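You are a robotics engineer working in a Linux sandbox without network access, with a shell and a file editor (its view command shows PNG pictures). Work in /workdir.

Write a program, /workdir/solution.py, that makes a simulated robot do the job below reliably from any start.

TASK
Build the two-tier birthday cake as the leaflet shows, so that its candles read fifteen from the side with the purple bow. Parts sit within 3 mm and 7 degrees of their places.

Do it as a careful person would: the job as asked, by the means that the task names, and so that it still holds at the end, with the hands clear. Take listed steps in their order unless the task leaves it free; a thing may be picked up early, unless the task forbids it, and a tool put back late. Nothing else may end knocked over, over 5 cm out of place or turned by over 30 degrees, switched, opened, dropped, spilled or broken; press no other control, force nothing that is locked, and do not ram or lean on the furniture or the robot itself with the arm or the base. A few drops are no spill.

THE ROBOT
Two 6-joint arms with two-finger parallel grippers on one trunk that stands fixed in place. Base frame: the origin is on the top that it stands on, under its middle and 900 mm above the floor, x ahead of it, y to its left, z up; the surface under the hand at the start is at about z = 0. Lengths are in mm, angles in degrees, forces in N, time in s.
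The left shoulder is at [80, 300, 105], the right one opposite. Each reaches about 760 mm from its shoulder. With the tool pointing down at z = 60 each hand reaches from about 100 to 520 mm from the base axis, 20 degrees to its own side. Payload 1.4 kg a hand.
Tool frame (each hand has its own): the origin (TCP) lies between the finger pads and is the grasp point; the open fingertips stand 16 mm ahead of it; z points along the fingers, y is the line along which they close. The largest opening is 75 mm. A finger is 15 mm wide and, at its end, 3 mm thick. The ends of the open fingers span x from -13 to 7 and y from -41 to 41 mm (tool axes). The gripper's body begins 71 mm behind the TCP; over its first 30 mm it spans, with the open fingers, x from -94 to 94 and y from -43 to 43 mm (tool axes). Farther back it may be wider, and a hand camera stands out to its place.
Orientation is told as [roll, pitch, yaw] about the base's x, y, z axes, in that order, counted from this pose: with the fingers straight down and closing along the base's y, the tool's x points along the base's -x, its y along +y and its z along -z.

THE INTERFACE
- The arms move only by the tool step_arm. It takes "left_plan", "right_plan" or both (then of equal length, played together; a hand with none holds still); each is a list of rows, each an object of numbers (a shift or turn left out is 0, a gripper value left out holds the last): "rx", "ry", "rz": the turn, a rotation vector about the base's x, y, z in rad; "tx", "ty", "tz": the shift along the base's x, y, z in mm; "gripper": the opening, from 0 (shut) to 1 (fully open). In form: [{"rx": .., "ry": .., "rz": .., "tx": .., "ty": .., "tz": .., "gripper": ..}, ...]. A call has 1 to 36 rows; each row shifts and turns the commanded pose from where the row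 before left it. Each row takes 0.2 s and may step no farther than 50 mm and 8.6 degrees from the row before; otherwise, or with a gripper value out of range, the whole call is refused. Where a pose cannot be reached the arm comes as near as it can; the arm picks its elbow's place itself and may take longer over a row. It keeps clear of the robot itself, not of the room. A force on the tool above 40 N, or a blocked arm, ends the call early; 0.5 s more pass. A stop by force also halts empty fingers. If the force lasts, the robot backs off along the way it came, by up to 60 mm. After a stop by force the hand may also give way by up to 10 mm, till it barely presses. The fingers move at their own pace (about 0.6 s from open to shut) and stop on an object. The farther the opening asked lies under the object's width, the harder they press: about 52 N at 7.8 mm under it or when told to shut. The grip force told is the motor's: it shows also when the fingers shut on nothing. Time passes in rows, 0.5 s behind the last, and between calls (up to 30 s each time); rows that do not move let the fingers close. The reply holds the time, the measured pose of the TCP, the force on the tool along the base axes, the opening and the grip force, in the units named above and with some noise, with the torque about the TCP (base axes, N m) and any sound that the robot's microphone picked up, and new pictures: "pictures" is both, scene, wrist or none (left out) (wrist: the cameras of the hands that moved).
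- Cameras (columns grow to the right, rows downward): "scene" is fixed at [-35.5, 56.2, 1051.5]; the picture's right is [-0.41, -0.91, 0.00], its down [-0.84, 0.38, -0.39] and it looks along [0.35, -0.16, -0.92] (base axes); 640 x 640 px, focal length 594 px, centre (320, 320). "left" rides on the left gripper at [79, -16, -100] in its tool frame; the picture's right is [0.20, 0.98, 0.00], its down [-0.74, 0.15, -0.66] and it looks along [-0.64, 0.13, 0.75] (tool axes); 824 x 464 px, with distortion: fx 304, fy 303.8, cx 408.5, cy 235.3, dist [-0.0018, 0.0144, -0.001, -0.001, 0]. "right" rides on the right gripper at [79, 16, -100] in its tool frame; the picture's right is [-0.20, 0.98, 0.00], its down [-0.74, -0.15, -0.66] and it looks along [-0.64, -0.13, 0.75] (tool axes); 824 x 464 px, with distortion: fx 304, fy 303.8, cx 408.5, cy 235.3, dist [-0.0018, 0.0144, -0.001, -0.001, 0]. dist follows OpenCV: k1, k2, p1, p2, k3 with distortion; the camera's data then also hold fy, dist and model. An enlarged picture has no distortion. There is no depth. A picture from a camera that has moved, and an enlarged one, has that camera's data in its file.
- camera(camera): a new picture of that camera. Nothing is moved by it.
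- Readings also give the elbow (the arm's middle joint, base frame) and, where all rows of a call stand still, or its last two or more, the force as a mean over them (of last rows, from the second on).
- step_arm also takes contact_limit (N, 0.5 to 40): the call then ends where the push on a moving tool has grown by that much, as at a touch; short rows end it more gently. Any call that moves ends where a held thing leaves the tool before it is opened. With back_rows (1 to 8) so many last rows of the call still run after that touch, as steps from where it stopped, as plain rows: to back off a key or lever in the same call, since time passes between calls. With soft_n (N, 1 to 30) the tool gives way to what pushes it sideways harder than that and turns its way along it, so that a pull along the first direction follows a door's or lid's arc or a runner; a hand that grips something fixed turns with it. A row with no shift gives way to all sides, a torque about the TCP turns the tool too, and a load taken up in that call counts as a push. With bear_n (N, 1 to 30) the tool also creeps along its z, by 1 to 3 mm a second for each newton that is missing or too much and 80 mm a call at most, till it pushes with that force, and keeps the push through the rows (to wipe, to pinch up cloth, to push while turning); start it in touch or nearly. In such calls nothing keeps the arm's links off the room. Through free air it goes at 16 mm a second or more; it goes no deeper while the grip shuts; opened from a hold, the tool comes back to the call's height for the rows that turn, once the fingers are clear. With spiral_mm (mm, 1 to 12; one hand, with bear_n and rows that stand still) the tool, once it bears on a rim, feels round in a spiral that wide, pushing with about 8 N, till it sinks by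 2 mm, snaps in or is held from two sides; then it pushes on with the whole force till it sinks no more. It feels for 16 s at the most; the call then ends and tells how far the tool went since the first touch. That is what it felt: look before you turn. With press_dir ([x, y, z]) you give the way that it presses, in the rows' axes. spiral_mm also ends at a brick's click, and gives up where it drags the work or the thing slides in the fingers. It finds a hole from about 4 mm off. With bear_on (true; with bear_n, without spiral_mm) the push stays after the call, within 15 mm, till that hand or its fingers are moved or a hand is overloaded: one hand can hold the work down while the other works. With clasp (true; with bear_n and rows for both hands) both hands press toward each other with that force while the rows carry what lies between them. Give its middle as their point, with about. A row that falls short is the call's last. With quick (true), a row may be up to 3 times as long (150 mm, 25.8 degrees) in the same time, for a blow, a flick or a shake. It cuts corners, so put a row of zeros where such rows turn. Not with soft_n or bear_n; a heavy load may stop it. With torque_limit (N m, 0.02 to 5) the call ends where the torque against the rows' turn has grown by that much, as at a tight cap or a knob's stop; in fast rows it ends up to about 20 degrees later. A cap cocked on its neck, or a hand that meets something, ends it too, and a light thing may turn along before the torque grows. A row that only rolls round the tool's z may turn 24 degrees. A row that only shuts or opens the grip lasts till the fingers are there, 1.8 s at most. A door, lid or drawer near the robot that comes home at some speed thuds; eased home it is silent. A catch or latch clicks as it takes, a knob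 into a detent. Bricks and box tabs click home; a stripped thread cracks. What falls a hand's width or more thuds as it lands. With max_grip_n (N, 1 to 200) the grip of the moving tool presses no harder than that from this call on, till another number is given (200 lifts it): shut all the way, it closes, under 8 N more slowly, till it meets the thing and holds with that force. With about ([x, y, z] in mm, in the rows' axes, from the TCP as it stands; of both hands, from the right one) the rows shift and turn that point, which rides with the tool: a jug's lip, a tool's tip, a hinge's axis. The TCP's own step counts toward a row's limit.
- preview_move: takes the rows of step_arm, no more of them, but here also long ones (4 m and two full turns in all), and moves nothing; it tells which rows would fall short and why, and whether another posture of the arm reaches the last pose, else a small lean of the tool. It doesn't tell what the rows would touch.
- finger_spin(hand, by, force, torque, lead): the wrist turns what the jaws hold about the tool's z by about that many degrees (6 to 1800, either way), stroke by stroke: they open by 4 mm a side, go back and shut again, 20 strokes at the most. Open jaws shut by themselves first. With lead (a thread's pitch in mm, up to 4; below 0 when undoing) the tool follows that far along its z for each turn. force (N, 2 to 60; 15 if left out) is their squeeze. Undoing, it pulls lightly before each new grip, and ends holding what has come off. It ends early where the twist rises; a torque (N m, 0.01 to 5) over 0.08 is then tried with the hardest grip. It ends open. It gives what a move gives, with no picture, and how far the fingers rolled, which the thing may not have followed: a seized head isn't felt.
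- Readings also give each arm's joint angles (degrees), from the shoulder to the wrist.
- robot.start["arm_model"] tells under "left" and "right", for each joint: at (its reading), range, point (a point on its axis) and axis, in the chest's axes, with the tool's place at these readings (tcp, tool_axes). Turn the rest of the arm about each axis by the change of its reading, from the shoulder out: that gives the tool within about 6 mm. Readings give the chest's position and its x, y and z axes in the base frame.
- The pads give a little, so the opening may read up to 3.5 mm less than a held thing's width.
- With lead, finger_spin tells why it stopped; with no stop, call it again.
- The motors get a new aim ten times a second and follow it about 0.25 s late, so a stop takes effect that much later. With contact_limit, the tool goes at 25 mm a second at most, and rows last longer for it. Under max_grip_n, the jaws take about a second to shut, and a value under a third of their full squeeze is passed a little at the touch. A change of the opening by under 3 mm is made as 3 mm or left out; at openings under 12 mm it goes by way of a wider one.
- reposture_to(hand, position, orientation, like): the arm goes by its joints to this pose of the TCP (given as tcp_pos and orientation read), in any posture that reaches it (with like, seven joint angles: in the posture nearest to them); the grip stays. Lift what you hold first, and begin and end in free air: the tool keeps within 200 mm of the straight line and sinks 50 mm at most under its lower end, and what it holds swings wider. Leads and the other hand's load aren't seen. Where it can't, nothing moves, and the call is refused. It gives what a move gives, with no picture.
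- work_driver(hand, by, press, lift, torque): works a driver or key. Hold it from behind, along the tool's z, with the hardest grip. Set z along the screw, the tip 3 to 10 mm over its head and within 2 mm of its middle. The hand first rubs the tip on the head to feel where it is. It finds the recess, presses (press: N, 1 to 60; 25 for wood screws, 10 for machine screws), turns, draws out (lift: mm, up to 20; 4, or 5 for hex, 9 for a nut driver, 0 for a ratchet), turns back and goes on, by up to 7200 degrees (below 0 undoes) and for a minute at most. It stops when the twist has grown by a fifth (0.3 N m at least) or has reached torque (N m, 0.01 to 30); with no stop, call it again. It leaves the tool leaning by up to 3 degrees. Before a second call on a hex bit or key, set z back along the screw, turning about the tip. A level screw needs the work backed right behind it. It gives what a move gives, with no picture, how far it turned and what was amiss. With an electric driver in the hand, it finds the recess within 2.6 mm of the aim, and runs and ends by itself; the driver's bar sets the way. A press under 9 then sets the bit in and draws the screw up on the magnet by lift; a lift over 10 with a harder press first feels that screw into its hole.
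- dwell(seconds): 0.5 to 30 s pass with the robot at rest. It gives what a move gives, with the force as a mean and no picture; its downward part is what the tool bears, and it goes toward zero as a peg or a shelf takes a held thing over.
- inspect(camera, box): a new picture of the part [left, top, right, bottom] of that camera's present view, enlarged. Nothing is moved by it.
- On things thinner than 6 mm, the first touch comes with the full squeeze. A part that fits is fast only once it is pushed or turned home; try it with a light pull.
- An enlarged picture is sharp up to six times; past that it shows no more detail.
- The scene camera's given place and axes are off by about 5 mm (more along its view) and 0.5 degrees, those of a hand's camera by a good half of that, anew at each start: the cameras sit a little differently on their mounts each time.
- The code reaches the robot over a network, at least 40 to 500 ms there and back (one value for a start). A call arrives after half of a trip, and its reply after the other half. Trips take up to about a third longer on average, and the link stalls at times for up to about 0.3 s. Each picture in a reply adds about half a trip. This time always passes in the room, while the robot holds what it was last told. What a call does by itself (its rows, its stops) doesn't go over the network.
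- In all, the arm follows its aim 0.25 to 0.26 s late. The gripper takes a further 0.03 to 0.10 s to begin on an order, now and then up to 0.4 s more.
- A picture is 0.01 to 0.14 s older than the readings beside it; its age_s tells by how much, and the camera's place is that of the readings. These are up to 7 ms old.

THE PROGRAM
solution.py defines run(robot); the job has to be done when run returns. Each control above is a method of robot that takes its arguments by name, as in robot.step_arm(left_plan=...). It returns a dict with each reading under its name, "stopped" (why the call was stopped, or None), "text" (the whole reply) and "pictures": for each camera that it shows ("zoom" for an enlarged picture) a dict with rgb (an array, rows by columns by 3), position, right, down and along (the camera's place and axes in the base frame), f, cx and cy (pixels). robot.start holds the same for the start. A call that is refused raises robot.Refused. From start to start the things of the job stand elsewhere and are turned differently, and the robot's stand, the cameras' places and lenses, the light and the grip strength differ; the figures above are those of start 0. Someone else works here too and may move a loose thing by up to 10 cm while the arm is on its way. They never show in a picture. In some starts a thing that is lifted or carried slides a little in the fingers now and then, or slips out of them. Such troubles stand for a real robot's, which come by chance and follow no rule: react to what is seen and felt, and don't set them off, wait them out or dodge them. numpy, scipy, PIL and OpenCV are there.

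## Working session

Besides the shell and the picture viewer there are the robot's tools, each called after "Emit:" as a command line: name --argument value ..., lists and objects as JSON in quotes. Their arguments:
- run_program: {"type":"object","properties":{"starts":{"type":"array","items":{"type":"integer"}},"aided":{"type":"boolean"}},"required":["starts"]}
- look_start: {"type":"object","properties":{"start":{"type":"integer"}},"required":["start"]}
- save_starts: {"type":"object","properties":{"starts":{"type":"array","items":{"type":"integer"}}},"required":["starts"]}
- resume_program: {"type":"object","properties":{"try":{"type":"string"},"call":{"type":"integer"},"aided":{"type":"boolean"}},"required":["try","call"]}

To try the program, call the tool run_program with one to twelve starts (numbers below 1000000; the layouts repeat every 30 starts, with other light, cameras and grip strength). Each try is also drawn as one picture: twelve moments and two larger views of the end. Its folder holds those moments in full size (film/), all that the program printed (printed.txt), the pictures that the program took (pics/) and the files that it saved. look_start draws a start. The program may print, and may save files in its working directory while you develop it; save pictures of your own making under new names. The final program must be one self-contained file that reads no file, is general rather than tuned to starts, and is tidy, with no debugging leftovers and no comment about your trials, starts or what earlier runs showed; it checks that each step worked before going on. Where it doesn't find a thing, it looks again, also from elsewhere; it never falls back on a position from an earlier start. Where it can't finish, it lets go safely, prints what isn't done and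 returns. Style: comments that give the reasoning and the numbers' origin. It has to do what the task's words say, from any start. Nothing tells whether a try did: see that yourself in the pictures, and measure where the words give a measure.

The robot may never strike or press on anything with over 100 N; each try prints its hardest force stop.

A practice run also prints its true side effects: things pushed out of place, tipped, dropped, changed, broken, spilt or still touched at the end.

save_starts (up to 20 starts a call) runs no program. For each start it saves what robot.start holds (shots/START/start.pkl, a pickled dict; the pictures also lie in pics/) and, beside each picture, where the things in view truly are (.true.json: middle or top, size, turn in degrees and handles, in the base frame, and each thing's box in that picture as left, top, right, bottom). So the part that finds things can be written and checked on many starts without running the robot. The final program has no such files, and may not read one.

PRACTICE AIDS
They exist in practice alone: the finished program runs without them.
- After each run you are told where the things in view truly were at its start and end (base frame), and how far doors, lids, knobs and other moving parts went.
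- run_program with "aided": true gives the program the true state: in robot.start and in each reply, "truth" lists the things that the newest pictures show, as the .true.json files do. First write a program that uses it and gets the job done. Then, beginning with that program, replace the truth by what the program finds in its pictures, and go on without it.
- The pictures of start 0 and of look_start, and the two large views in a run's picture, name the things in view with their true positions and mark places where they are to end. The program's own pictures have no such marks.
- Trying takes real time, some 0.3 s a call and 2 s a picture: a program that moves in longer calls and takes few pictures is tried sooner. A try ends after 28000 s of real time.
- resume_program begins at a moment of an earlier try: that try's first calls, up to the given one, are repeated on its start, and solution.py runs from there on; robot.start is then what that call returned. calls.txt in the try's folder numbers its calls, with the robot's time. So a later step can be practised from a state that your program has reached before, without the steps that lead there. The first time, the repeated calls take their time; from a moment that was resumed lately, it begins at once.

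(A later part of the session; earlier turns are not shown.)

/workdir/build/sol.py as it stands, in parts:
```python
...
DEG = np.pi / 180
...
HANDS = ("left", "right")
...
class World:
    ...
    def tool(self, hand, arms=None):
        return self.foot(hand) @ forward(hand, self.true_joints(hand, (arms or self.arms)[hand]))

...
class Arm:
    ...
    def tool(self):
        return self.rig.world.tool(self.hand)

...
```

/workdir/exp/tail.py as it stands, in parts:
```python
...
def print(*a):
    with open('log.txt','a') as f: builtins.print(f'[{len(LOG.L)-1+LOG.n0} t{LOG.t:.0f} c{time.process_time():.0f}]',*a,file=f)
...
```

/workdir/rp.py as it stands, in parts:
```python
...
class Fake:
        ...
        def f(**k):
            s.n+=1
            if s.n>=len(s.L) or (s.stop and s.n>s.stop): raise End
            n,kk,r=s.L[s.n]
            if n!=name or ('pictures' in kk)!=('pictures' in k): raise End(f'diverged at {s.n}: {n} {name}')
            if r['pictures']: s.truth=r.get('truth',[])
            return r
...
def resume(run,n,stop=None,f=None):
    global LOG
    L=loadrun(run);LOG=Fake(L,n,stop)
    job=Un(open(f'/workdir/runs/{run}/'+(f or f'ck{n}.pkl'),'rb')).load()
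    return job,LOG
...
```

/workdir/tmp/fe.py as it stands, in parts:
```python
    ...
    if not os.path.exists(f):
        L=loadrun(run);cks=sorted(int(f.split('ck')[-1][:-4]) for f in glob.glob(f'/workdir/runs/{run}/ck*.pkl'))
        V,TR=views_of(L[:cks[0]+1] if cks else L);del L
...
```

View /workdir/runs/058_start314/film.png

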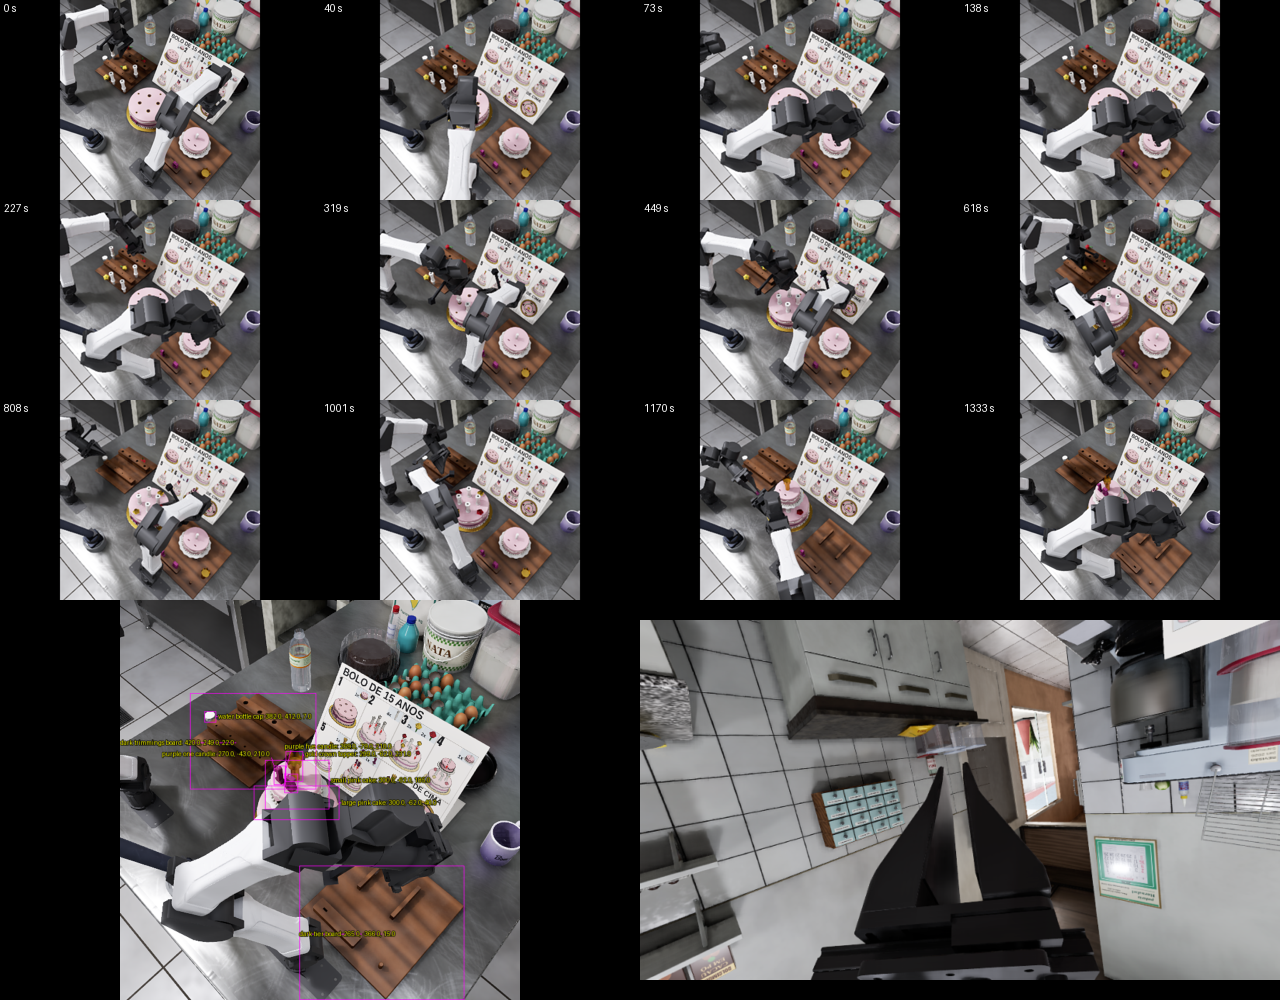

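```bash
cd /workdir; sl(){ grep -v "  see" runs/058_start$1/log.txt | awk -v a=$2 -v b=$3 '{n=substr($1,2)+0; if(n>=a&&n<=b)print}' | grep -v checkpoint | cut -c1-170; echo; }; sl 314 515 565; sl 302 500 530; sed -n '1,222p' src/f_move.py
```

```text
[522 t867 c88] shut (4.3, 26.4) (0s)
[525 t870 c88] gauge r (0s)
[530 t884 c88] gauge r (0s)
[534 t890 c88] gauge r (0s)
[537 t895 c89] SETBACK the right arm stopped: out of reach
[538 t895 c89] refused right [ 74.  29.  89.   2. -30.  22.] row 5: the arm would meet the other arm; short by 5.0 mm and 4.0 degrees; anothe
[542 t903 c89] gauge r (0s)
[542 t903 c90] plan_held red rose right cost 7.4 w30 z44 lean 40 at [424.   3. 157.] (1s)
[544 t909 c91] SETBACK no clear route for the right arm
[544 t909 c91] no clear route for the right arm
[545 t911 c91] plan_held red rose right cost 7.4 w30 z44 lean 40 at [194. -55. 166.] (1s)
[545 t911 c92] SETBACK no clear route for the right arm
[545 t911 c92] no clear route for the right arm
[546 t914 c93] plan_held red rose right cost 7.4 w30 z44 lean 40 at [321. 241. 173.] (1s)
[546 t914 c94] SETBACK no clear route for the right arm
[546 t914 c94] no clear route for the right arm
[547 t917 c95] plan_held red rose right cost 7.3 w30 z44 lean 40 at [345. 251. 143.] (1s)
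[547 t917 c97] SETBACK no clear route for the right arm
[547 t917 c97] no clear route for the right arm
[548 t920 c98] plan_held red rose right cost 7.3 w30 z44 lean 40 at [197.  47. 120.] (1s)
[548 t920 c99] SETBACK no clear route for the right arm
[548 t920 c99] no clear route for the right arm
[549 t923 c99] plan_held red rose right cost 7.4 w30 z44 lean 40 at [202.   9. 147.] (1s)
[549 t923 c100] SETBACK no clear route for the right arm
[549 t923 c100] no clear route for the right arm
[550 t926 c101] plan_held red rose right cost 7.5 w30 z44 lean 40 at [306.   3. 193.] (1s)
[550 t926 c102] SETBACK no clear route for the right arm
[550 t926 c102] no clear route for the right arm
[551 t929 c103] plan_held red rose right cost 7.5 w30 z44 lean 40 at [383. 214. 188.] (1s)
[558 t950 c104] gauge r (0s)
[561 t952 c104] gauge r (0s)
[564 t957 c104] shut (30.7, 23.2) (0s)

[504 t983 c74] sits red rose True [ 0.3 -0.6 -1.8] tilt 0.4 
[504 t983 c74] sits red rose True [ 0.3 -0.6 -1.8] tilt 0.4 
[504 t983 c74] sits red rose True [ 0.3 -0.6 -1.8] tilt 0.4 
[504 t983 c74] plan_pick red rose right cost 9.3 w5 z8 lean 130 at None from [138. 319.  32.] tilt 132 (1s)
[516 t1010 c75] SETBACK the right arm stopped: out of reach
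[519 t1013 c75] the right arm stopped: out of reach
[519 t1013 c75] plan_pick red rose right cost 9.1 w5 z8 lean 150 at None from [141. 322.  39.] tilt 138 (0s)
[519 t1013 c75] SETBACK no clear route for the right arm
[519 t1013 c75] no clear route for the right arm
[519 t1013 c75] plan_pick red rose right cost 9.5 w5 z11 lean 110 at None from [141. 322.  39.] tilt 138 (0s)
[526 t1031 c76] SETBACK the red rose is not as it was
[529 t1035 c76] the red rose is not as it was

# ---------------------------------------------------------------- moving

class Setback(Exception):
    """A step did not work. What follows is to look again and plan anew."""


class Astray(Setback):
    """A thing is not where or how it was thought to be."""

    def __init__(self, thing, message):
        super().__init__(message)
        self.thing = thing


# Fitted to the differences between aims and readings. A joint yields by SAG for each N m of a
# load, and by OWN_SAG for each N m of the arm's weight. It stays put till its aim is ahead by
# FRICTION, and by BINDING more for each N m that it bears.
SAG = np.array([0.7, 0.55, 0.7, 4.2, 5.0, 0]) * DEG
OWN_SAG = np.array([0, 0.03, 0.03, 0, 0.4, 0]) * DEG
FRICTION = np.array([0.36, 0.28, 0.2, 0.66, 0.58, 0.66]) * DEG
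BINDING = np.array([0, 0.12, 0.15, 0.38, 1.15, 0]) * DEG
JOINT_SETS = [list(s) for n in (1, 2, 3, 6) for s in itertools.combinations(range(6), n)]


def tool_reading(reply, hand):
    R = Rotation.from_euler("xyz", reply[hand + "_orientation"], degrees=True).as_matrix()
    return pose(reply[hand + "_tcp_pos"], R @ TOOL_DOWN)


def steps_of(poses):
    """The shifts and turns, in the base's axes, that lead from each pose to the next."""
    turns = Rotation.from_matrix(poses[1:, :3, :3] @ poses[:-1, :3, :3].transpose(0, 2, 1)).as_rotvec()
    return np.hstack([np.diff(poses[:, :3, 3], axis=0), turns])


def rows_of(steps):
    return [dict(zip(("tx", "ty", "tz", "rx", "ry", "rz"), map(float, step))) for step in steps]


def rows_needed(steps):
    """In rows of 47 mm and 8.2 degrees: a little under the interface's limits."""
    return np.maximum(np.linalg.norm(steps[:, :3], axis=1) / 47, np.linalg.norm(steps[:, 3:], axis=1) / (8.2 * DEG))


class Arm:
    """One arm: it turns wanted joint readings into rows, and makes up for the joints' friction."""

    def __init__(self, rig, hand):
        self.rig, self.hand, self.aim = rig, hand, tool_reading(rig.robot.start, hand)
        self.lead, self.travel, self.squeeze = np.zeros(6), np.zeros(6), 0.0
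        self.extra = np.zeros((2, 6))      # each joint's sag and friction beyond the model's, as learned on the spot

    @property
    def load(self):
        return sum(MASS[t.shape] for t in self.rig.world.things if t.hand == self.hand)

    @property
    def state(self):
        return self.rig.world.arms[self.hand]

    @property
    def tool(self):
        return self.rig.world.tool(self.hand)

    def send(self, steps, width=None, **options):
        for first in range(0, len(steps), 36):
            rows = rows_of(steps[first:first + 36])
            if width is not None:
                rows[0]["gripper"] = float(np.clip(width / 75, 0, 1))
            reply = self.rig.robot.step_arm(**{self.hand + "_plan": rows}, **options)
            self.rig.read(reply)
            if reply["stopped"] or "out of reach" in reply["text"]:
                self.take_bearings(reply)
                raise Setback(f"the {self.hand} arm stopped: {reply['stopped'] or 'out of reach'}")
        return reply

    def take_bearings(self, reply):
        """After a stop the aim is the measured pose. After a shortfall it has to be made so."""
        self.aim, self.lead, self.extra = tool_reading(reply, self.hand), np.zeros(6), np.zeros((2, 6))
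        if not reply["stopped"]:
            self.rig.world.shunned[self.hand].append(self.state.q)
            with contextlib.suppress(self.rig.robot.Refused):
                self.rig.read(self.rig.robot.reposture_to(
                    hand=self.hand, position=reply[self.hand + "_tcp_pos"], orientation=reply[self.hand + "_orientation"],
                    like=reply[self.hand + "_joint angles"]))

    def aim_for(self, q):
        """The joints' aims that bring them to readings q: ahead by their friction, and up by their sag."""
        own, whole = weight_torques(q, 0), weight_torques(q, self.load)
        friction = FRICTION + BINDING * np.abs(whole) + self.extra[1]
        aim = q + friction * self.lead - SAG * (whole - own) - OWN_SAG * own + self.extra[0]
        return np.clip(aim, JOINT_MIN + DEG, JOINT_MAX - DEG)

    def check_aim(self):
        """Where the robot has cut a move short, its aim has stayed behind too.

        In free air, friction and sag account for a miss of 2 degrees at most.
        """
        if np.abs(inverse(self.hand, self.aim) - self.aim_for(self.state.q)).max() > 2.1 * DEG:
            self.aim = forward(self.hand, self.aim_for(self.state.q))

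    def follow(self, path, width=None):
        """Goes through readings, a row for each."""
        aims, before = [], self.state.q
        for q in path:
            self.lead = np.clip(self.lead + (q - before) / (0.1 * DEG), -1, 1)
            self.travel = np.clip(self.travel + (q - before) / (0.5 * DEG), -1, 1)
            aims.append(self.aim_for(q))
            before = q
        poses = np.concatenate([self.aim[None], forward(self.hand, np.array(aims))])
        steps = steps_of(poses)
        parts = np.maximum(np.ceil(rows_needed(steps)), 1).astype(int)
        self.aim = poses[-1]
        reply = self.send(np.vstack([np.repeat(steps / parts[:, None], parts, axis=0), np.zeros((1, 6))]), width)
        # Near itself the robot may cut a slow move short without a word.
        if len(path) < 12 and np.linalg.norm((forward(self.hand, path[-1]) - forward(self.hand, self.state.q))[:3, 3]) > 25:
            self.take_bearings(reply)

    def path_along(self, legs, pace=1.0):
        """A route's readings row by row, easing into and out of each leg so that no corner is cut."""
        path = []
        for leg in legs:
            count = max(1.5 * rows_needed(steps_of(forward(self.hand, leg))).max() * (len(leg) - 1),
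                        np.abs(leg[-1] - leg[0]).max() / (8 * DEG))
            u = np.linspace(0, 1, int(count / pace) + 3)[1:]
            at = (u - 0.5 * np.sin(2 * np.pi * u) / (2 * np.pi)) * (len(leg) - 1)
            path.append(np.array([np.interp(at, range(len(leg)), joint) for joint in leg.T]).T)
        return np.vstack(path)

    def first_barred(self, path):
        """Asks the robot, which has its own idea of how near an arm may come to the rest of it.

        Gives the first posture that it would not reach, or None.
        """
        path = path[np.linspace(0, len(path) - 1, min(len(path), 36)).astype(int)]
        rows = rows_of(steps_of(np.concatenate([self.aim[None], forward(self.hand, path)])))
        try:
            short = re.search(r"fall short: row (\d+)", self.rig.robot.preview_move(**{self.hand + "_plan": rows})["text"])
        except self.rig.robot.Refused:
            return None
        return path[int(short[1]) - 1] if short else None

    def readings_for(self, tool):
        """The readings at a nearby pose of the tool, with the play that the way there takes up."""
        world, q = self.rig.world, self.state.q
        for _ in range(2):
            q = world.readings_for(self.hand, tool, self.load,
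                                   np.clip(self.travel + (q - self.state.q) / (0.5 * DEG), -1, 1), 1)
        return q

    def slide(self, goal, width=None, step=9.0, anyhow=False):
        """Takes the tool straight to a pose, `step` mm a row; the other arm makes way if need be.

        anyhow: for a retreat, which is made as far as the joints' limits allow.
        """
        start = self.tool
        twist = to_twist(inv(start) @ goal)
        count = int(max(np.linalg.norm(twist[:3]), 200 * np.linalg.norm(twist[3:])) / step) + 1
        path = self.readings_for(start @ from_twist(np.linspace(0, 1, count + 1)[1:, None] * twist))
        if not anyhow and joint_room(path).min() < min(joint_room(self.state.q), 0) - DEG:
            raise Setback(f"the {self.hand} arm would pass a joint's limit")
        path = np.clip(path, JOINT_MIN + DEG, JOINT_MAX - DEG)
        if self.first_barred(path) is not None:
            with contextlib.suppress(Setback):
                self.rig.make_way(OTHER[self.hand])
        self.follow(path, width)

    def shift_joints(self, change):
        """Moves some joints a little; gives what they fell short by. The others are eased, so that they stay."""
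        wanted, moved = self.state.q + change, change != 0
        self.lead = np.where(moved, np.sign(change), 0.3 * self.lead)
        self.follow([wanted])
        return (wanted - self.state.q) * moved

    def effects(self, point):
        """6 x 6: how each joint shifts a point of the tool and turns the tool, in the base's axes."""
        return joint_twists(self.hand, self.rig.world.true_joints(self.hand, self.state), pose(apply(self.tool, point[None])[0]))

    def settle(self, goal, point, weights, within, tries):
        """Corrects the tool's pose till the weighted miss of a point on it is `within` of its goal.

        A joint that is moved lands some 0.2 degrees off, so the fewest that will do are moved.
        """
        for left in range(tries, -1, -1):
            miss = weights @ steps_of(np.array([self.tool @ pose(point), goal @ pose(point)]))[0]
            if np.linalg.norm(miss) < within or not left:
                return np.linalg.norm(miss)
            J, changes = weights @ self.effects(point), np.zeros((len(JOINT_SETS), 6))
            least, most = np.minimum(JOINT_MIN + 2 * DEG - self.state.q, 0), np.maximum(JOINT_MAX - 2 * DEG - self.state.q, 0)
            for change, joints in zip(changes, JOINT_SETS):
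                change[joints] = np.linalg.solve(J[:, joints].T @ J[:, joints] + 100 * np.eye(len(joints)), J[:, joints].T @ miss)
            changes = np.clip(changes, least, most)
            expected = ((changes @ J.T - miss) ** 2).sum(1) + (0.12 * DEG) ** 2 * (changes != 0) @ (J ** 2).sum(0)
            change = changes[expected.argmin()]
            short = np.clip(self.shift_joints(change), -0.8 * DEG, 0.8 * DEG)
            self.extra = np.clip(self.extra + [0.35 * short, 0.15 * short * np.sign(change)],
                                 np.array([[-1.5], [-0.3]]) * DEG, np.array([[1.5], [0.6]]) * DEG)

    def dip(self, point, drop):
        """Lowers a point of the tool by the shoulder alone, so that the other joints' friction keeps the aim true."""
        self.shift_joints(np.eye(6)[1] * -drop / self.effects(point)[2, 1])

    def poke(self, goal, tip, lever, within, past):
        """Dips a held part's tip so far past its goal at a hole's mouth, from 5.5 mm above.

        What counts is the miss that is left where the shoulder's arc comes down to the goal's
        height. lever: how far from the tip a turn's error tells.
        """
        arc, mouth = self.effects(tip)[:, 1], apply(goal, tip[None])[0]
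        arc = arc / arc[2]
        weights = np.diag([1, 1, 0, lever, lever, lever]) @ (np.eye(6) - np.outer(arc, np.eye(6)[2]))
        weights[2, 2] = 0.12
        self.settle(pose(mouth) @ from_twist(5.5 * arc) @ pose(-mouth) @ goal, tip, weights, within, 8)
        self.dip(tip, apply(self.tool, tip[None])[0, 2] - mouth[2] + past)

    def open_to(self, width):
        self.send(np.zeros((2, 6)), width)

    def shut(self):
        self.send(np.zeros((6, 6)), 0, max_grip_n=25)

    def shut_gently(self):
```

```bash
cd /workdir; sed -n '264,312p' src/f_move.py; sed -n '1,150p' src/e_plan.py
```

```text
        # A row that stands still lets the arm come to rest, and gives readings along with the picture.
        reply = self.robot.step_arm(**{hand + "_plan": [{"tx": 0}]}, pictures="wrist")
        self.read(reply)
        self.views = self.views[-35:] + [View(hand, reply["pictures"][hand], self.world.arms)]
        return self.views[-1]

    def space(self, hand, extra=()):
        other = OTHER[hand]
        return Space(self.world, hand, others=[self.world.arm_solids(other, self.world.arms[other]), *extra])

    def go(self, hand, q, width=None, extra=(), ask=True):
        """Takes an arm to readings q by a clear route. With `ask`, the other arm makes way if need be."""
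        arm = self.arms[hand]
        arm.check_aim()
        level = any(t.hand == hand and t.shape is SMALL_CAKE for t in self.world.things)
        wide, alone = max(arm.state.width, width or 0), Space(self.world, hand, others=list(extra))
        start = np.clip(arm.state.q, USEFUL_MIN + 2.5 * DEG, JOINT_MAX - 2.5 * DEG)
        for attempt in range(4):
            if ask and (attempt or self.space(hand, extra).gap(q[None], wide)[0] < alone.gap(q[None], wide, MARGIN)[0] - 2):
                self.make_way(OTHER[hand], [*extra, self.world.arm_solids(hand, ArmState(q, 0, wide))], extra)
            space = self.space(hand, extra)
            legs = (level_route(space, wide, *self.world.chain_at(hand, np.array([start, q]), space.load)[0]) if level
                    else route(space, wide, start, q))
            if legs is not None:
                path = arm.path_along(legs, 0.5 if level else 1)
                if (barred := arm.first_barred(path)) is None:
                    arm.extra = np.zeros((2, 6))
                    arm.follow(path, width)
                    return arm.check_aim()
                self.world.shunned[hand].append(barred)
            elif attempt or not ask:
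                break
        self.world.shunned[hand] += [q] * ask
        raise Setback(f"no clear route for the {hand} arm")

    def make_way(self, hand, clear_of=(), extra=()):
        """Parks an empty hand, farther out if the first place is too near to these solids."""
        state = self.world.arms[hand]
        park = PARKS[hand][Space(self.world, hand, others=list(clear_of)).gap(PARKS[hand], state.width, 50).argmax()]
        if not any(t.hand == hand for t in self.world.things) and np.abs(state.q - park).max() > 5 * DEG:
            self.go(hand, park, extra=extra, ask=False)

    def stand_back(self):
        """Parks both hands. One may be in the other's way, so each has two goes."""
        for hand in HANDS * 2:
            with contextlib.suppress(Setback):
                self.make_way(hand)
# ---------------------------------------------------------------- clearance and routes

def finger_spheres():
    sections, rows = np.array(FINGER_SECTIONS[::-1], float), [(-80, 12, -53, 13)]
    for z in (14.7, 9, 2, -7, -17, -29, -48):
        x0, x1, thick = (np.interp(z, sections[:, 0], sections[:, k]) for k in (1, 2, 3))
        count = int(np.ceil((x1 - x0 - thick) / max(thick, 7))) + 1
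        rows += [(x, thick / 2, z, thick / 2) for x in np.linspace(x0 + thick / 2, x1 - thick / 2, count)]
    return np.array(rows)


# Spheres are rows (x, y, z, radius). Those away from the fingertips are drawn some mm too large.
FINGER_SPHERES = finger_spheres()
BODY_SPHERES = {hand: np.array([(x, y, -70, 20) for x in (-80, -56, -32, -9) for y in (-31, 0, 31)]
                               + [(-44, 0, z, 36) for z in (-105, -140, -175)] + [(87, -18 * s, -111, 27)]
                               + [(x, -7 * s, -113, 18) for x in (5, 30, 55)], float) for hand, s in SIDE.items()}
ALONG_LINKS = np.array([np.interp(np.r_[0.4:1:4j, 1.2:2:5j, 2.5, 3], range(4), row) for row in np.eye(4)]).T
LINK_RADIUS = 48

# The robot's mast and the arms' feet, and the back of the table, which is crowded with the kitchen's things.
ROOM = Solids.of([Piece(np.vstack([circle(65, 0, 15), circle(65, 630, -87, -13)]))]
                 + [p for x, y, _ in BASE.values() for p in box((x - 38, x + 38), (y - 102, y + 102), (0, 58))]
                 + box((735, 1200), (-900, 900), (0, 450)) + box((530, 735), (-900, -200), (0, 170)))
MARGIN = 20          # in free moves: the arm trails its path by up to a degree, 9 mm at the hand
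GRAZE = -1.5         # the least gap of all: the spheres stand out of the true fingers by about that
TRAVEL_COST = np.array([1.0, 1.0, 0.8, 0.6, 0.5, 0.4])
USEFUL_MIN = JOINT_MIN + np.array([0, 0, 10, 0, 0, 0]) * DEG      # an elbow that is nearly straight cannot be steered
HOME = np.array([0, -10, 75, 75, 0, 0]) * DEG
PARKS = {hand: np.array([(35 * s, -30, 80, 75, 0, 0), (75 * s, 0, 65, 80, 0, 0)]) * DEG for hand, s in SIDE.items()}


def hand_spheres(hand, tool, width):
    """The middles (..., n, 3) and the radii of a gripper's spheres; width may be an array too."""
    local = np.vstack([FINGER_SPHERES, FINGER_SPHERES * (1, -1, 1, 1), BODY_SPHERES[hand]])
    side = np.repeat([0.5, -0.5, 0], [len(FINGER_SPHERES)] * 2 + [len(BODY_SPHERES[hand])])
    return apply(tool, local[:, :3] + (np.asarray(width)[..., None] * side)[..., None] * (0, 1, 0)), local[:, 3]


def joint_room(q):
    """How far the nearest joint is from its limit."""
    return np.minimum(q - USEFUL_MIN, JOINT_MAX - q).min(-1)


class Space:
    """What one arm, with what it holds, has to keep clear of."""

    def __init__(self, world, hand, without=(), others=None):
        """others: the solids of the other arm, if it is not to be taken as it stands."""
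        self.world, self.hand = world, hand
        held = [t for t in world.things if t.hand == hand]
        self.load = sum(MASS[t.shape] for t in held)
        self.held = np.vstack([np.zeros((0, 3))] + [apply(t.T, t.shape.skin) for t in held if t not in without])
        if others is None:
            others = [world.arm_solids(OTHER[hand], world.arms[OTHER[hand]])]
        self.solids = Solids.join([ROOM] + world.solids(list(without) + held) + others)

    def joints(self, tool):
        return self.world.readings_for(self.hand, tool, self.load)

    def gap(self, q, width, far=MARGIN + 5.0):
        """The least gap at readings q (n, 6); minus infinity where a joint is at its limit."""
        gaps, inside = np.full(len(q), -np.inf), joint_room(q) > 2 * DEG
        if not inside.any():
            return gaps
        tool, points = self.world.chain_at(self.hand, q[inside], self.load)
        middles, radii = hand_spheres(self.hand, tool, np.broadcast_to(width, len(q))[inside])
        middles, radii = np.hstack([middles, apply(tool, self.held)]), np.r_[radii, np.ones(len(self.held))]
        # The hand against the arm's own foot, its shoulder, which is 11 mm thicker, and its upper arm.
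        own = np.hstack([points[:, :1] * (1, 1, 0.3), points[:, :1], (ALONG_LINKS @ points)[:, :3]])
        near = np.linalg.norm(middles[:, ::2, None] - own[:, None], axis=-1) - radii[::2, None] - LINK_RADIUS - (0, 11, 0, 0, 0)
        motor = points[:, 3:] + motor_axis(q[inside], points)[:, None] * [[38], [64]]
        middles = np.hstack([middles, motor, ALONG_LINKS @ points])
        radii = np.r_[radii, 36, 36, np.full(len(ALONG_LINKS), LINK_RADIUS)]
        gaps[inside] = np.minimum(np.minimum(self.solids.gap(middles, radii, far), middles[..., 2] - radii).min(1),
                                  near.min((1, 2)))
        # A posture at which a move has failed counts as an obstacle some 8 degrees wide.
        for failed in self.world.shunned[self.hand]:
            gaps = np.minimum(gaps, 100 * (np.linalg.norm((q - failed) * TRAVEL_COST, axis=1) - 8 * DEG))
        return gaps


def route(space, width, start, goal, joints=lambda q: q, weights=TRAVEL_COST, lift=None):
    """Clear straight legs between two states; None if there are none.

    The states are joint readings, unless `joints` makes readings of them. A tree of paths grows
    from each end, at random and toward the state `lift`, till a leg joins the two.
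    """
    rng, ends = space.world.rng, np.array([start, goal])
    lift = np.r_[(start[0] + goal[0]) / 2, HOME[1:]] if lift is None else lift
    tight = np.minimum(space.gap(joints(ends), width), MARGIN)
    if tight[1] < GRAZE:
        return None
    tight[0] = max(tight[0], -30)

    def length(a, b):
        return np.linalg.norm((a - b) * weights, axis=-1)

    def reached(a, b, count):
        """For legs from states a to states b: which of `count` states along each are reached."""
        states = np.linspace(a, b, count + 1)[1:].reshape(-1, len(start))
        # Near its ends a route may be as tight as they are.
        need = np.minimum(margin, (tight - 2 + 50 * length(states[:, None], ends)).min(1))
        return np.minimum.accumulate((space.gap(joints(states), width) > need).reshape(count, -1))

    def first_clear(a, b):
        return next((k for k in np.flatnonzero(reached(a, b, 6)[-1])
                     if reached(a[k], b[k], int(length(a[k], b[k]) / 0.04) + 1).all()), None)

    def grow(tree, tips, count=30):
        size = rng.uniform(0.15, 1, (count, 1))
        aims = start + (goal - start) * np.clip(rng.uniform(-0.5, 1.5, (count, 1)), 0, 1)
        aims += (lift - aims) * size * rng.uniform(0, 1, aims.shape) + 0.2 * size * rng.standard_normal(aims.shape) / weights
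        stems = length(aims[:, None], tips).argmin(1)
        # Half of the shoots go any way from anywhere: that is what leads out of a narrow place.
        stems[::2] = rng.integers(len(tips), size=count // 2)
        aims[::2] = tips[stems[::2]] + rng.standard_normal(aims[::2].shape) / weights
        shoots = (aims - tips[stems]) * (0.4 / length(aims, tips[stems]))[:, None]
        shares = reached(tips[stems], tips[stems] + shoots, 10).mean(0)
        tree += [tree[k] + [tips[k] + share * shoot] for k, shoot, share in zip(stems, shoots, shares) if share > 0.15]

    trees = [[start]], [[goal]]
    # Where the full margin leaves no way, half of it has to do.
    for margin in np.clip(np.linspace(1.3, 0.3, 24), 0.5, 1) * MARGIN:
        tips = [np.array([path[-1] for path in tree]) for tree in trees]
        apart = length(tips[0][:, None], tips[1])
        i, j = np.unravel_index(np.argsort(apart * rng.uniform(1, 2, apart.shape), axis=None)[:40], apart.shape)
        if (k := first_clear(tips[0][i], tips[1][j])) is not None:
            path, legs = np.array(trees[0][i[k]] + trees[1][j[k]][::-1]), []
            while len(path) > 1:
                skip = first_clear(path[:1].repeat(len(path) - 2, 0), path[:1:-1]) if len(path) > 2 else None
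                step = 1 if skip is None else len(path) - 1 - skip
                legs.append(joints(np.linspace(path[0], path[step], 60)))
                path = path[step:]
            return legs
        for tree, ends_ in zip(trees, tips):
            grow(tree, ends_)
    return None


def level_route(space, width, start, goal):
    """A route between two tool poses that turns the held thing about the vertical alone."""
    def joints(states):
        return space.joints(pose(states[:, :3], rot(2, states[:, 3]) @ start[:3, :3]))

    turn = goal[:3, :3] @ start[:3, :3].T
    turn = np.arctan2(turn[1, 0], turn[0, 0])
    for turn in (turn, turn - 2 * np.pi * np.sign(turn)):
        a, b = np.r_[start[:3, 3], 0], np.r_[goal[:3, 3], turn]
        legs = route(space, width, a, b, joints, np.array([1 / 350] * 3 + [0.4]), np.r_[(a + b)[:2] / 2, b[2] + 30, turn / 2])
        if legs and np.abs(np.diff(np.vstack(legs), axis=0)).max() < 30 * DEG:
```

```bash
cd /workdir; cat src/e_take.py; sed -n '150,182p' src/e_plan.py
```

```text
# ---------------------------------------------------------------- grips

MASS = {SMALL_CAKE: 0.46, PILLAR: 0.02, CROWN: 0.03, **dict.fromkeys([*ROSES.values(), *CANDLES.values()], 0.01)}
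# The heights above its seat at which a part is let go, enters its hole, and is brought by the free move.
# A candle leaves the fingers little room between the cake's top and the crown's head.
HEIGHTS = {SMALL_CAKE: (0, SMALL_PEG, SMALL_PEG + 18), PILLAR: (0, 32, 50), CROWN: (0, 40, 58),
           **dict.fromkeys(ROSES.values(), (0, 24, 42)), **dict.fromkeys(CANDLES.values(), (5, CANDLE_PEG, 30))}
ALL_ROUND = np.arange(0, 360, 10)
FACES, EDGES = (90, 270), (0, 180)
# Where a shape is gripped: the point (y, z) between the fingers, its width there, turns about its axis, and a cost.
STATIONS = {
    PILLAR: [((0, z), width, ALL_ROUND, cost) for z, width, cost in ((89, 24, 0), (68, 18, 0), (56, 18, 0.2), (16, 14, 1))],
    SMALL_CAKE: [((0, 85), 12, ALL_ROUND + 5, 0)],
    CROWN: [((0, z), width, ALL_ROUND, cost) for z, width, cost in ((52, 31, 0.5), (62, 36, 1), (24, 19.2, 0), (10, 19.2, 0.5))],
    **dict.fromkeys(ROSES.values(), [((0, 35), 30, ALL_ROUND, 0), ((0, 10), 5.1, ALL_ROUND, 1)]),
    CANDLES["candle 1"]: [((0, z), 12, FACES, cost) for z, cost in ((22, 0.5), (29, 0.5), (42, 0), (57, 0.3))]
    + [((-3.8, 52), 17, EDGES, 1), ((0, 22), 23, EDGES, 1.5), ((0, 8), 3.6, FACES, 1.5), ((0, 8), 10, EDGES, 2)],
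    CANDLES["candle 5"]: [((0, z), 12, FACES, cost) for z, cost in ((22, 0.5), (29, 0.5), (43, 0), (59, 0.3))]
    + [((0.6, 58), 23, EDGES, 1.5), ((0, 31), 26.7, EDGES, 1), ((0, 8), 3.6, FACES, 1.5), ((0, 8), 10, EDGES, 2)]}
SPARE = 14           # by so much the fingers open wider than the part: twice the hand's error, on each side
LET_GO = 7           # and by so much to let go of it
BACK = 35            # the straight way in and out: the fingertips' 16 mm and the widest part's half
HANDOVER_COST = 4.0  # about that of a grip with 2 mm of room: a hand-over is one more thing that may fail


class Grips:
    """All ways to grip a shape. T[kind, spin] are the tool's poses in the shape's frame.

    Only a round shape has more than one spin: it may be put down at another than it was taken.
    """

    def __init__(self, T, width, cost):
        self.T, self.width, self.cost = np.array(T), np.array(width, float), np.array(cost, float)

    @staticmethod
    @functools.cache
    def of(shape, bold=False):
        """bold: a rose's head is nearly a ball, so the fingers may also close on it askew."""
        rows = []
        for (point, width, spins, cost), lean, back, skew in itertools.product(
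                STATIONS[shape], range(-170, 181, 10), (2, 10), (0, -20, 20, -40, 40, -60, 60)):
            if skew and not (bold and shape in ROSES.values() and width > 10 and back > 2 and 30 <= abs(lean) <= 150):
                continue
            turn = rot(2, np.array(spins) * DEG) @ rot(1, lean * DEG) @ TOOL_DOWN @ rot(2, skew * DEG)
            T = pose((0, *point), turn) @ pose((1.5, 0, -back))
            # The fingers must shut on this station first, and pass the rest of the shape on their way in.
            shut = shape.solids.gap(*hand_spheres("left", shifted(T[0], np.outer((0, 2, -2), UP)), width)).min(1)
            way_in = T[0] @ pose(np.outer(range(0, -BACK, -7), UP))
            if shut[0] > -0.8 and shape.solids.gap(*hand_spheres("left", way_in, width + SPARE)).min() > 3:
                # The small cake hangs safest where its dowel lies along the fingers.
                cost += back / 16 + abs(skew) / 20 + (lean / 25) ** 2 * (shape is SMALL_CAKE)
                # A digit's outline has steps, and a finger that is 2 mm off may close on the wrong one.
                cost += 4 * (shape in CANDLES.values() and shut.min() < -0.8)
                rows += [(T, width, cost)] if shape.round else [(t[None], width, cost) for t in T]
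        return Grips(*zip(*rows))

    @classmethod
    def present(cls, thing, width):
        """The grip that a part is held with. The holes' play lets it go in leaning by 3 degrees."""
        spins = rot(2, ALL_ROUND * DEG if thing.shape.round else np.zeros(1))
        leans = [np.eye(3)] + [rot(2, a) @ rot(0, 3 * DEG) @ rot(2, -a) for a in np.arange(0, 360, 60) * DEG]
        rows = [(pose(R=lean @ twist @ spins) @ inv(thing.T), width, (k > 0) + cost)
                for k, lean in enumerate(leans) for twist, cost in twists(thing.shape)]
        return cls(*zip(*rows))

    @functools.cache
    def giving(self, hand, kind):
        """The cost of each kind of grip for a hand from which the other is to take the part with this kind."""
        return crowding(hand, self.T, self.width + LET_GO, self.T[kind, 0], self.width[kind], SPARE).min(1)


def twists(shape):
    """The turns with which a part goes into its seat, and their costs: a slot has play for 4 degrees."""
    return [(rot(2, a * DEG), abs(a) / 3) for a in ((0, 4, -4) if shape in CANDLES.values() else (0,))]


def tightness(gap):
    """The cost of a gap: nothing at 12 mm, 4 at 2 mm and 10 where it grazes."""
    return np.where(gap > GRAZE, 4 * ((12 - np.clip(gap, GRAZE, 12)) / 10) ** 3, np.inf)


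def stance_cost(space, tool, width, spare, rises):
    """The cost of tool poses (..., 4, 4) that are entered along the fingers and left upward, or the reverse."""
    shape, tool = tool.shape[:-2], tool.reshape(-1, 4, 4)
    width, alive, cost = np.broadcast_to(width, shape).ravel(), np.arange(len(tool)), np.full(len(tool), np.inf)
    gap, room = np.full(len(tool), 12.0), np.full(len(tool), 14 * DEG)
    for back, rise in [(0, 0), (BACK, 0), (BACK / 2, 0)] + [(0, rise) for rise in rises]:
        q = space.joints(shifted(tool[alive] @ pose((0, 0, -back)), rise * UP))
        gap[alive] = np.minimum(gap[alive], space.gap(q, width[alive] + spare * (rise == 0), 12))
        room[alive] = np.minimum(room[alive], joint_room(q))
        alive = alive[gap[alive] > GRAZE]
    cost[alive] = (tightness(gap) + 5 * (1 - room / (14 * DEG)) ** 2)[alive]
    return cost.reshape(shape)


def lift_height(shape, T):
    """How far a part has to be lifted straight up: a standing one may stick in a hole as deep as its peg."""
    return 18 + HEIGHTS[shape][1] if T[2, 2] > 0.9 else 4


def pick_costs(world, hand, thing, grips, T, without=()):
    """The cost of each grip for lifting a part from pose T, or for laying it there."""
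    space, rise = Space(world, hand, [thing, *without], []), lift_height(thing.shape, T)
    return stance_cost(space, T @ grips.T, grips.width[:, None], SPARE, (rise / 2, rise)) + grips.cost[:, None]


def place_costs(world, hand, shape, grips, seat, extra=()):
    """The cost of each grip for lowering a part into its seat."""
    space = Space(world, hand, [t for t in world.things if t.hand], list(extra))
    low, depth, hover = HEIGHTS[shape]
    space.load, tool = MASS[shape], shifted(seat, low * UP) @ grips.T
    # A push along the fingers is steadiest, and the camera sees the peg best from the side.
    eye = unit(apply(tool, CAMERA[hand][None, :3, 3])[..., 0, :] - seat[:3, 3])
    # The small cake springs back along the fingers' line when it is let go. Unless that is a
    # diagonal of its four pegs, it twists itself off the pillars.
    askew = np.arctan2(grips.T[..., 1, 1], grips.T[..., 0, 1]) / DEG % 90 - 45
    return (stance_cost(space, tool, grips.width[:, None], LET_GO, (depth / 2 + 4, hover - low))
            + 1.2 * (1 + tool[..., 2, 2]) + np.abs(eye[..., 2]) ** 4 + grips.cost[:, None]
            + np.minimum((askew / 3) ** 2, 30) * (shape is SMALL_CAKE))


def crowding(hand, tools, widths, other, width, spare):
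    """The cost of a hand's grips on a part that the other hand has with the grip `other`."""
    solids = Solids.join([gripper_solids(OTHER[hand], width + wider).at(other @ pose((0, 0, -back)))
                          for wider, back in ((0, 0), (spare, 0), (spare, 20))])
    gap = np.full(tools.shape[:2], 14.0)
    for back in (0, 15, 30):
        alive = np.nonzero(gap > 2)
        spheres = hand_spheres(hand, tools[alive] @ pose((0, 0, -back)), widths[alive[0]])
        gap[alive] = np.minimum(gap[alive], solids.gap(*spheres, 14).min(-1))
    # Both arms' errors add up here, so the gap counts as 2 mm less.
    return tightness(np.where(gap > 2, gap - 2, -np.inf))


def ways_on(world, shape, grips, seat):
    """Yields the cost of getting a part to its seat, for each hand and each kind of grip.

    At first without a hand-over, then with one more allowed each time.
    """
    costs = {hand: np.min([place_costs(world, hand, shape, grips, seat @ pose(R=twist)).min(1) + cost
                           for twist, cost in twists(shape)], axis=0) for hand in HANDS}
    yield costs
    # Grips much like one that was tried tell little that is new; on a candle, though, every mm counts.
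    most, alike = (10, 19) if shape.round else (120, 1)
    marks = apply(grips.T[:, 0], [(0, 0, 0), (0, 0, -40), (0, 30, 0)])
    for _ in range(0 if shape is SMALL_CAKE else 3):
        before, costs = costs, dict(costs)
        for hand in HANDS:
            left = before[OTHER[hand]].copy()
            for _ in range(most):
                k = left.argmin()
                if left[k] == np.inf:
                    break
                costs[hand] = np.minimum(costs[hand], left[k] + HANDOVER_COST + grips.giving(hand, k) + grips.cost)
                left[np.linalg.norm(marks - marks[k], axis=-1).max(1) < alike] = np.inf
        yield costs


class Plan:
    """The next thing to do with a part: which hand is to grip it how, and where it is to be then."""

    def __init__(self, cost=np.inf, thing=None, hand=None, grip=None, width=None, at=None):
        self.cost, self.thing, self.hand, self.grip, self.width, self.at = cost, thing, hand, grip, width, at


def cheapest(plans):
    return min(plans, key=lambda plan: plan.cost, default=Plan())


def best_grip(thing, hand, grips, costs, at=None):
    kind, spin = np.unravel_index(costs.argmin(), costs.shape)
    return Plan(costs[kind, spin], thing, hand, grips.T[kind, spin], grips.width[kind], at)


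def plan_pick(world, things, seat, bold=False):
    """The best part and grip to begin the way to a seat with.

    bold: with grips askew too, and nudging other loose parts that lie in the fingers' way.
    """
    shape, best = things[0].shape, Plan()
    grips = Grips.of(shape, bold)
    picks = {(thing, hand): pick_costs(world, hand, thing, grips, thing.T) for thing in things for hand in HANDS}
    if bold:
        light = [t for t in world.things if t.shape in MASS and t.shape is not SMALL_CAKE and t.T[2, 3] < BIG_TOP / 2]
        picks = {(thing, hand): np.minimum(costs, pick_costs(world, hand, thing, grips, thing.T, light) + 8)
                 for (thing, hand), costs in picks.items()}
    least = min(costs.min() for costs in picks.values())
    for count, onward in enumerate(ways_on(world, shape, grips, seat)):
        best = cheapest(best_grip(thing, hand, grips, costs + onward[hand][:, None]) for (thing, hand), costs in picks.items())
        if best.cost <= least + min(costs.min() for costs in onward.values()) + (count + 1) * (HANDOVER_COST + 1):
            break
    if shape is not SMALL_CAKE:
        # A grip that leads nowhere still gets a cornered part out, to be laid down where there is room.
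        return cheapest([best] + [best_grip(thing, hand, grips, costs + 7 * HANDOVER_COST)
                                  for (thing, hand), costs in picks.items() if bold and thing.T[2, 2] < 0.9])
    # The small cake is too heavy to hand over, but it fits its stand at each quarter turn.
    for quarters in (1, 2, 3):
        turned = things[0].T @ pose(R=rot(2, quarters * np.pi / 2))
        there = {hand: pick_costs(world, hand, things[0], grips, turned) for hand in HANDS}
        then = HANDOVER_COST + min((there[hand] + onward[hand][:, None]).min() for hand in HANDS)
        best = cheapest([best] + [best_grip(things[0], hand, grips, picks[things[0], hand] + there[hand] + then, turned)
                                  for hand in HANDS])
    return best


def plan_meeting(world, thing, grips, onward):
    """Where the hands best meet, and how the other one takes the part, given its costs from there on."""
    giver, taker, rng, best = thing.hand, OTHER[thing.hand], world.rng, Plan()
    given, width = inv(thing.T), world.arms[giver].width + 2
    kinds = np.flatnonzero(np.isfinite(onward))
    costs = (crowding(taker, grips.T[kinds], grips.width[kinds] + SPARE, given, width, LET_GO)
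             + onward[kinds, None] + HANDOVER_COST)
    # The hands meet over the table's middle, in one of many random poses that suit both arms.
    spaces = {hand: Space(world, hand, [thing], []) for hand in HANDS}
    meetings = pose(rng.uniform((180, -260, 110), (430, 260, 380), (6000, 3)), Rotation.random(6000, random_state=rng).as_matrix())
    q = spaces[giver].joints(meetings @ given)
    meetings = meetings[(joint_room(q) > 8 * DEG) & (Space(world, giver, others=[]).gap(q, width) > MARGIN)]
    for k in np.argsort((costs + rng.uniform(0, 0.7, costs.shape)).ravel())[:60]:
        kind, spin = kinds[k // costs.shape[1]], k % costs.shape[1]
        cost, grip, wide = costs.ravel()[k], grips.T[kind, spin], grips.width[kind]
        if cost >= best.cost:
            continue
        at = meetings[joint_room(spaces[taker].joints(meetings @ grip)) > 8 * DEG][:40]
        extra = (stance_cost(spaces[giver], at @ given, width, LET_GO, ()) + at[:, 2, 3] / 300
                 + stance_cost(spaces[taker], at @ grip, wide, SPARE, ()))
        for i in np.argsort(extra)[:3]:
            if cost + extra[i] < best.cost:
                arm = world.arm_solids(giver, ArmState(spaces[giver].joints(at[i] @ given), 0, width))
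                if Space(world, taker, [thing], [arm]).gap(spaces[taker].joints(at[i, None] @ grip), wide)[0] > 1:
                    best = Plan(cost + extra[i], thing, taker, grip, wide, at[i])
    return best


def plan_held(world, thing, seat):
    """What to do with a held part: the grip as it is to stand on the seat, or a hand-over."""
    held, grips = Grips.present(thing, world.arms[thing.hand].width + 2), Grips.of(thing.shape)
    best = best_grip(thing, thing.hand, held, place_costs(world, thing.hand, thing.shape, held, seat))
    if thing.shape is not SMALL_CAKE and best.cost > 2 * HANDOVER_COST:
        for count, onward in enumerate(ways_on(world, thing.shape, grips, seat)):
            best = cheapest([best, plan_meeting(world, thing, grips, onward[OTHER[thing.hand]])])
            if best.cost < (count + 4) * HANDOVER_COST:
                break
    return best


def resting_place(world, thing):
    """A pose just above a free spot of the table, at which the hand can let a part go; or None."""
    hand, rng, count = thing.hand, world.rng, 600
    turns = rot(2, rng.uniform(0, 2 * np.pi, count)) @ rot(1, rng.uniform(0, 1.2, count)) @ rot(2, rng.uniform(0, 2 * np.pi, count))
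    T = pose(rng.uniform((200, -350, 0), (500, 300, 0), (count, 3)), turns @ TOOL_DOWN @ thing.T[:3, :3])
    T[:, 2, 3] = 3 - apply(T, thing.shape.corners)[..., 2].min(1)
    space, middle = Space(world, hand, [thing], []), (T @ thing.shape.middle)[:, :3, 3]
    cost = (stance_cost(space, T @ inv(thing.T), world.arms[hand].width, SPARE, (20, 40)) + middle[:, 2] / 5
            + tightness(space.solids.gap(middle, thing.shape.radius + 10)))
    return T[cost.argmin()] if cost.min() < np.inf else None
        if legs and np.abs(np.diff(np.vstack(legs), axis=0)).max() < 30 * DEG:
            return legs
    return None


def viewpoint(space, points, seen_from=(), distance=(190, 300), rise=(20, 60), blockers=None, facing=None):
    """Readings from which the hand's camera sees most of the points, and from a new side.

    Gives a few, the best first. facing: the points' normals, if they lie on a surface.
    """
    world, hand, rng, count = space.world, space.hand, space.world.rng, 4000
    middle, high, around = points.mean(0), rng.uniform(*rise, count) * DEG, rng.uniform(0, 2 * np.pi, count)
    outward = np.c_[np.cos(high) * np.cos(around), np.cos(high) * np.sin(around), np.sin(high)]
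    away = rng.uniform(*distance, count)
    # The fingers fill the picture's lower middle, so the points go into its upper half.
    R = (frame(-outward, -UP) @ rot(2, rng.normal(0, 1.0, count)) @ rot(0, -rng.uniform(5, 22, count) * DEG)
         @ rot(1, rng.uniform(-25, 25, count) * DEG))
    cameras = pose(middle + outward * away[:, None], R)
    q = space.joints(cameras @ inv(world.mount(hand)))
    cost = away / distance[0] + 0.35 * np.linalg.norm((q - world.arms[hand].q) * TRAVEL_COST, axis=1)
    for eye in seen_from:
        cost += 2 * np.abs(outward @ unit(eye - middle)) ** 3
    usable = np.flatnonzero(joint_room(q) > 6 * DEG)
    usable = usable[np.argsort(cost[usable])[:400]]
    usable = usable[space.gap(q[usable], world.arms[hand].width) > MARGIN]
    usable = np.r_[usable[:30], rng.permutation(usable[30:])[:40]]
    own = gripper_solids(hand, world.arms[hand].width, False).at(inv(world.mount(hand)))
    for k in usable:
        eye, local = cameras[k, :3, 3], apply(inv(cameras[k]), points)
        shown = ((np.abs(local[:, :2]) < local[:, 2:] * (1.2, 0.68)).all(1) & ~own.hide(np.zeros(3), local, 2)
                 & ~(blockers or space.solids).hide(eye, points, 1))
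        cost[k] += 8 * (1 - np.mean(shown * (1 if facing is None else (facing * unit(eye - points)).sum(1) > 0.25)))
    return q[usable[np.argsort(cost[usable])[:4]]]
```

```bash
cd /workdir; cat > tmp/nr.py <<'E'
import sys;sys.path.insert(0,'/workdir')
from rp import *
import glob
run='058_start314'
print(sorted(int(f.split('ck')[-1][:-4]) for f in glob.glob(f'runs/{run}/ck*.pkl')))
for n in (545,551):
    job,LOG=resume(run,n);w=job.world
    print(n,{h:(w.arms[h].q/DEG).round() for h in HANDS},{h:[(q/DEG).round() for q in w.shunned[h]] for h in HANDS})
    print([(t.shape.name,t.hand) for t in w.things if t.hand],{h:w.tool(h)[:3,3].round() for h in HANDS})
L=LOG.L
for n in range(534,552):
    print(n,L[n][0],L[n][2]['text'].replace('\n',' ')[:230] if L[n][0]!='step_arm' or n==536 else '')
E
python3 tmp/nr.py
```

```text
[74, 115, 158, 213, 253, 348, 435, 510, 545, 546, 547, 548, 549, 550, 551, 602, 651, 694, 766]
545 {'left': array([-24.,  12., 113.,   5., -29.,  81.]), 'right': array([ 72.,  52.,  94., -73., -56., -56.])} {'left': [], 'right': [array([ 74.,  26.,  88.,  12., -27.,  32.]), array([ 74.,  29.,  89.,   2., -30.,  22.])]}
[('red rose', 'left')] {'left': array([417.,   3., 152.]), 'right': array([349., 245., 132.])}
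551 {'left': array([-24.,  12., 114.,   5., -29.,  81.]), 'right': array([ 72.,  52.,  94., -73., -56., -56.])} {'left': [], 'right': [array([ 74.,  26.,  88.,  12., -27.,  32.]), array([ 74.,  29.,  89.,   2., -30.,  22.])]}
[('red rose', 'left')] {'left': array([415.,   3., 151.]), 'right': array([350., 244., 130.])}
534 step_arm 
535 preview_move every row is in reach
536 step_arm time: 893.8 left_tcp_pos: [496.7, 203.9, 96.7] left_orientation: [3.5, -20.4, 9.2] left_force: [0.2, 1.3, -1.4] left_torque: [-0.06, -0.02, 0.0] left_gripper_width: 4.6 left_finger_force: 27.3 left_joint angles: [14.5, 32.4, 0.0, 
537 reposture_to time: 894.6 left_tcp_pos: [496.8, 203.8, 96.8] left_orientation: [3.5, -20.5, 9.2] left_force: [-0.4, -0.4, -2.1] left_torque: [-0.03, -0.02, -0.04] left_gripper_width: 4.6 left_finger_force: 27.5 left_joint angles: [14.5, 32.4, 0
538 preview_move right hand would fall short: row 5 (row 5: the arm would meet the other arm; short by 5.0 mm and 4.0 degrees; another posture of the arm reaches the last pose)
539 preview_move every row is in reach
540 step_arm 
541 step_arm 
542 step_arm 
543 preview_move every row is in reach
544 step_arm 
545 step_arm 
546 step_arm 
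547 step_arm 
548 step_arm 
549 step_arm 
550 step_arm 
551 step_arm 
```

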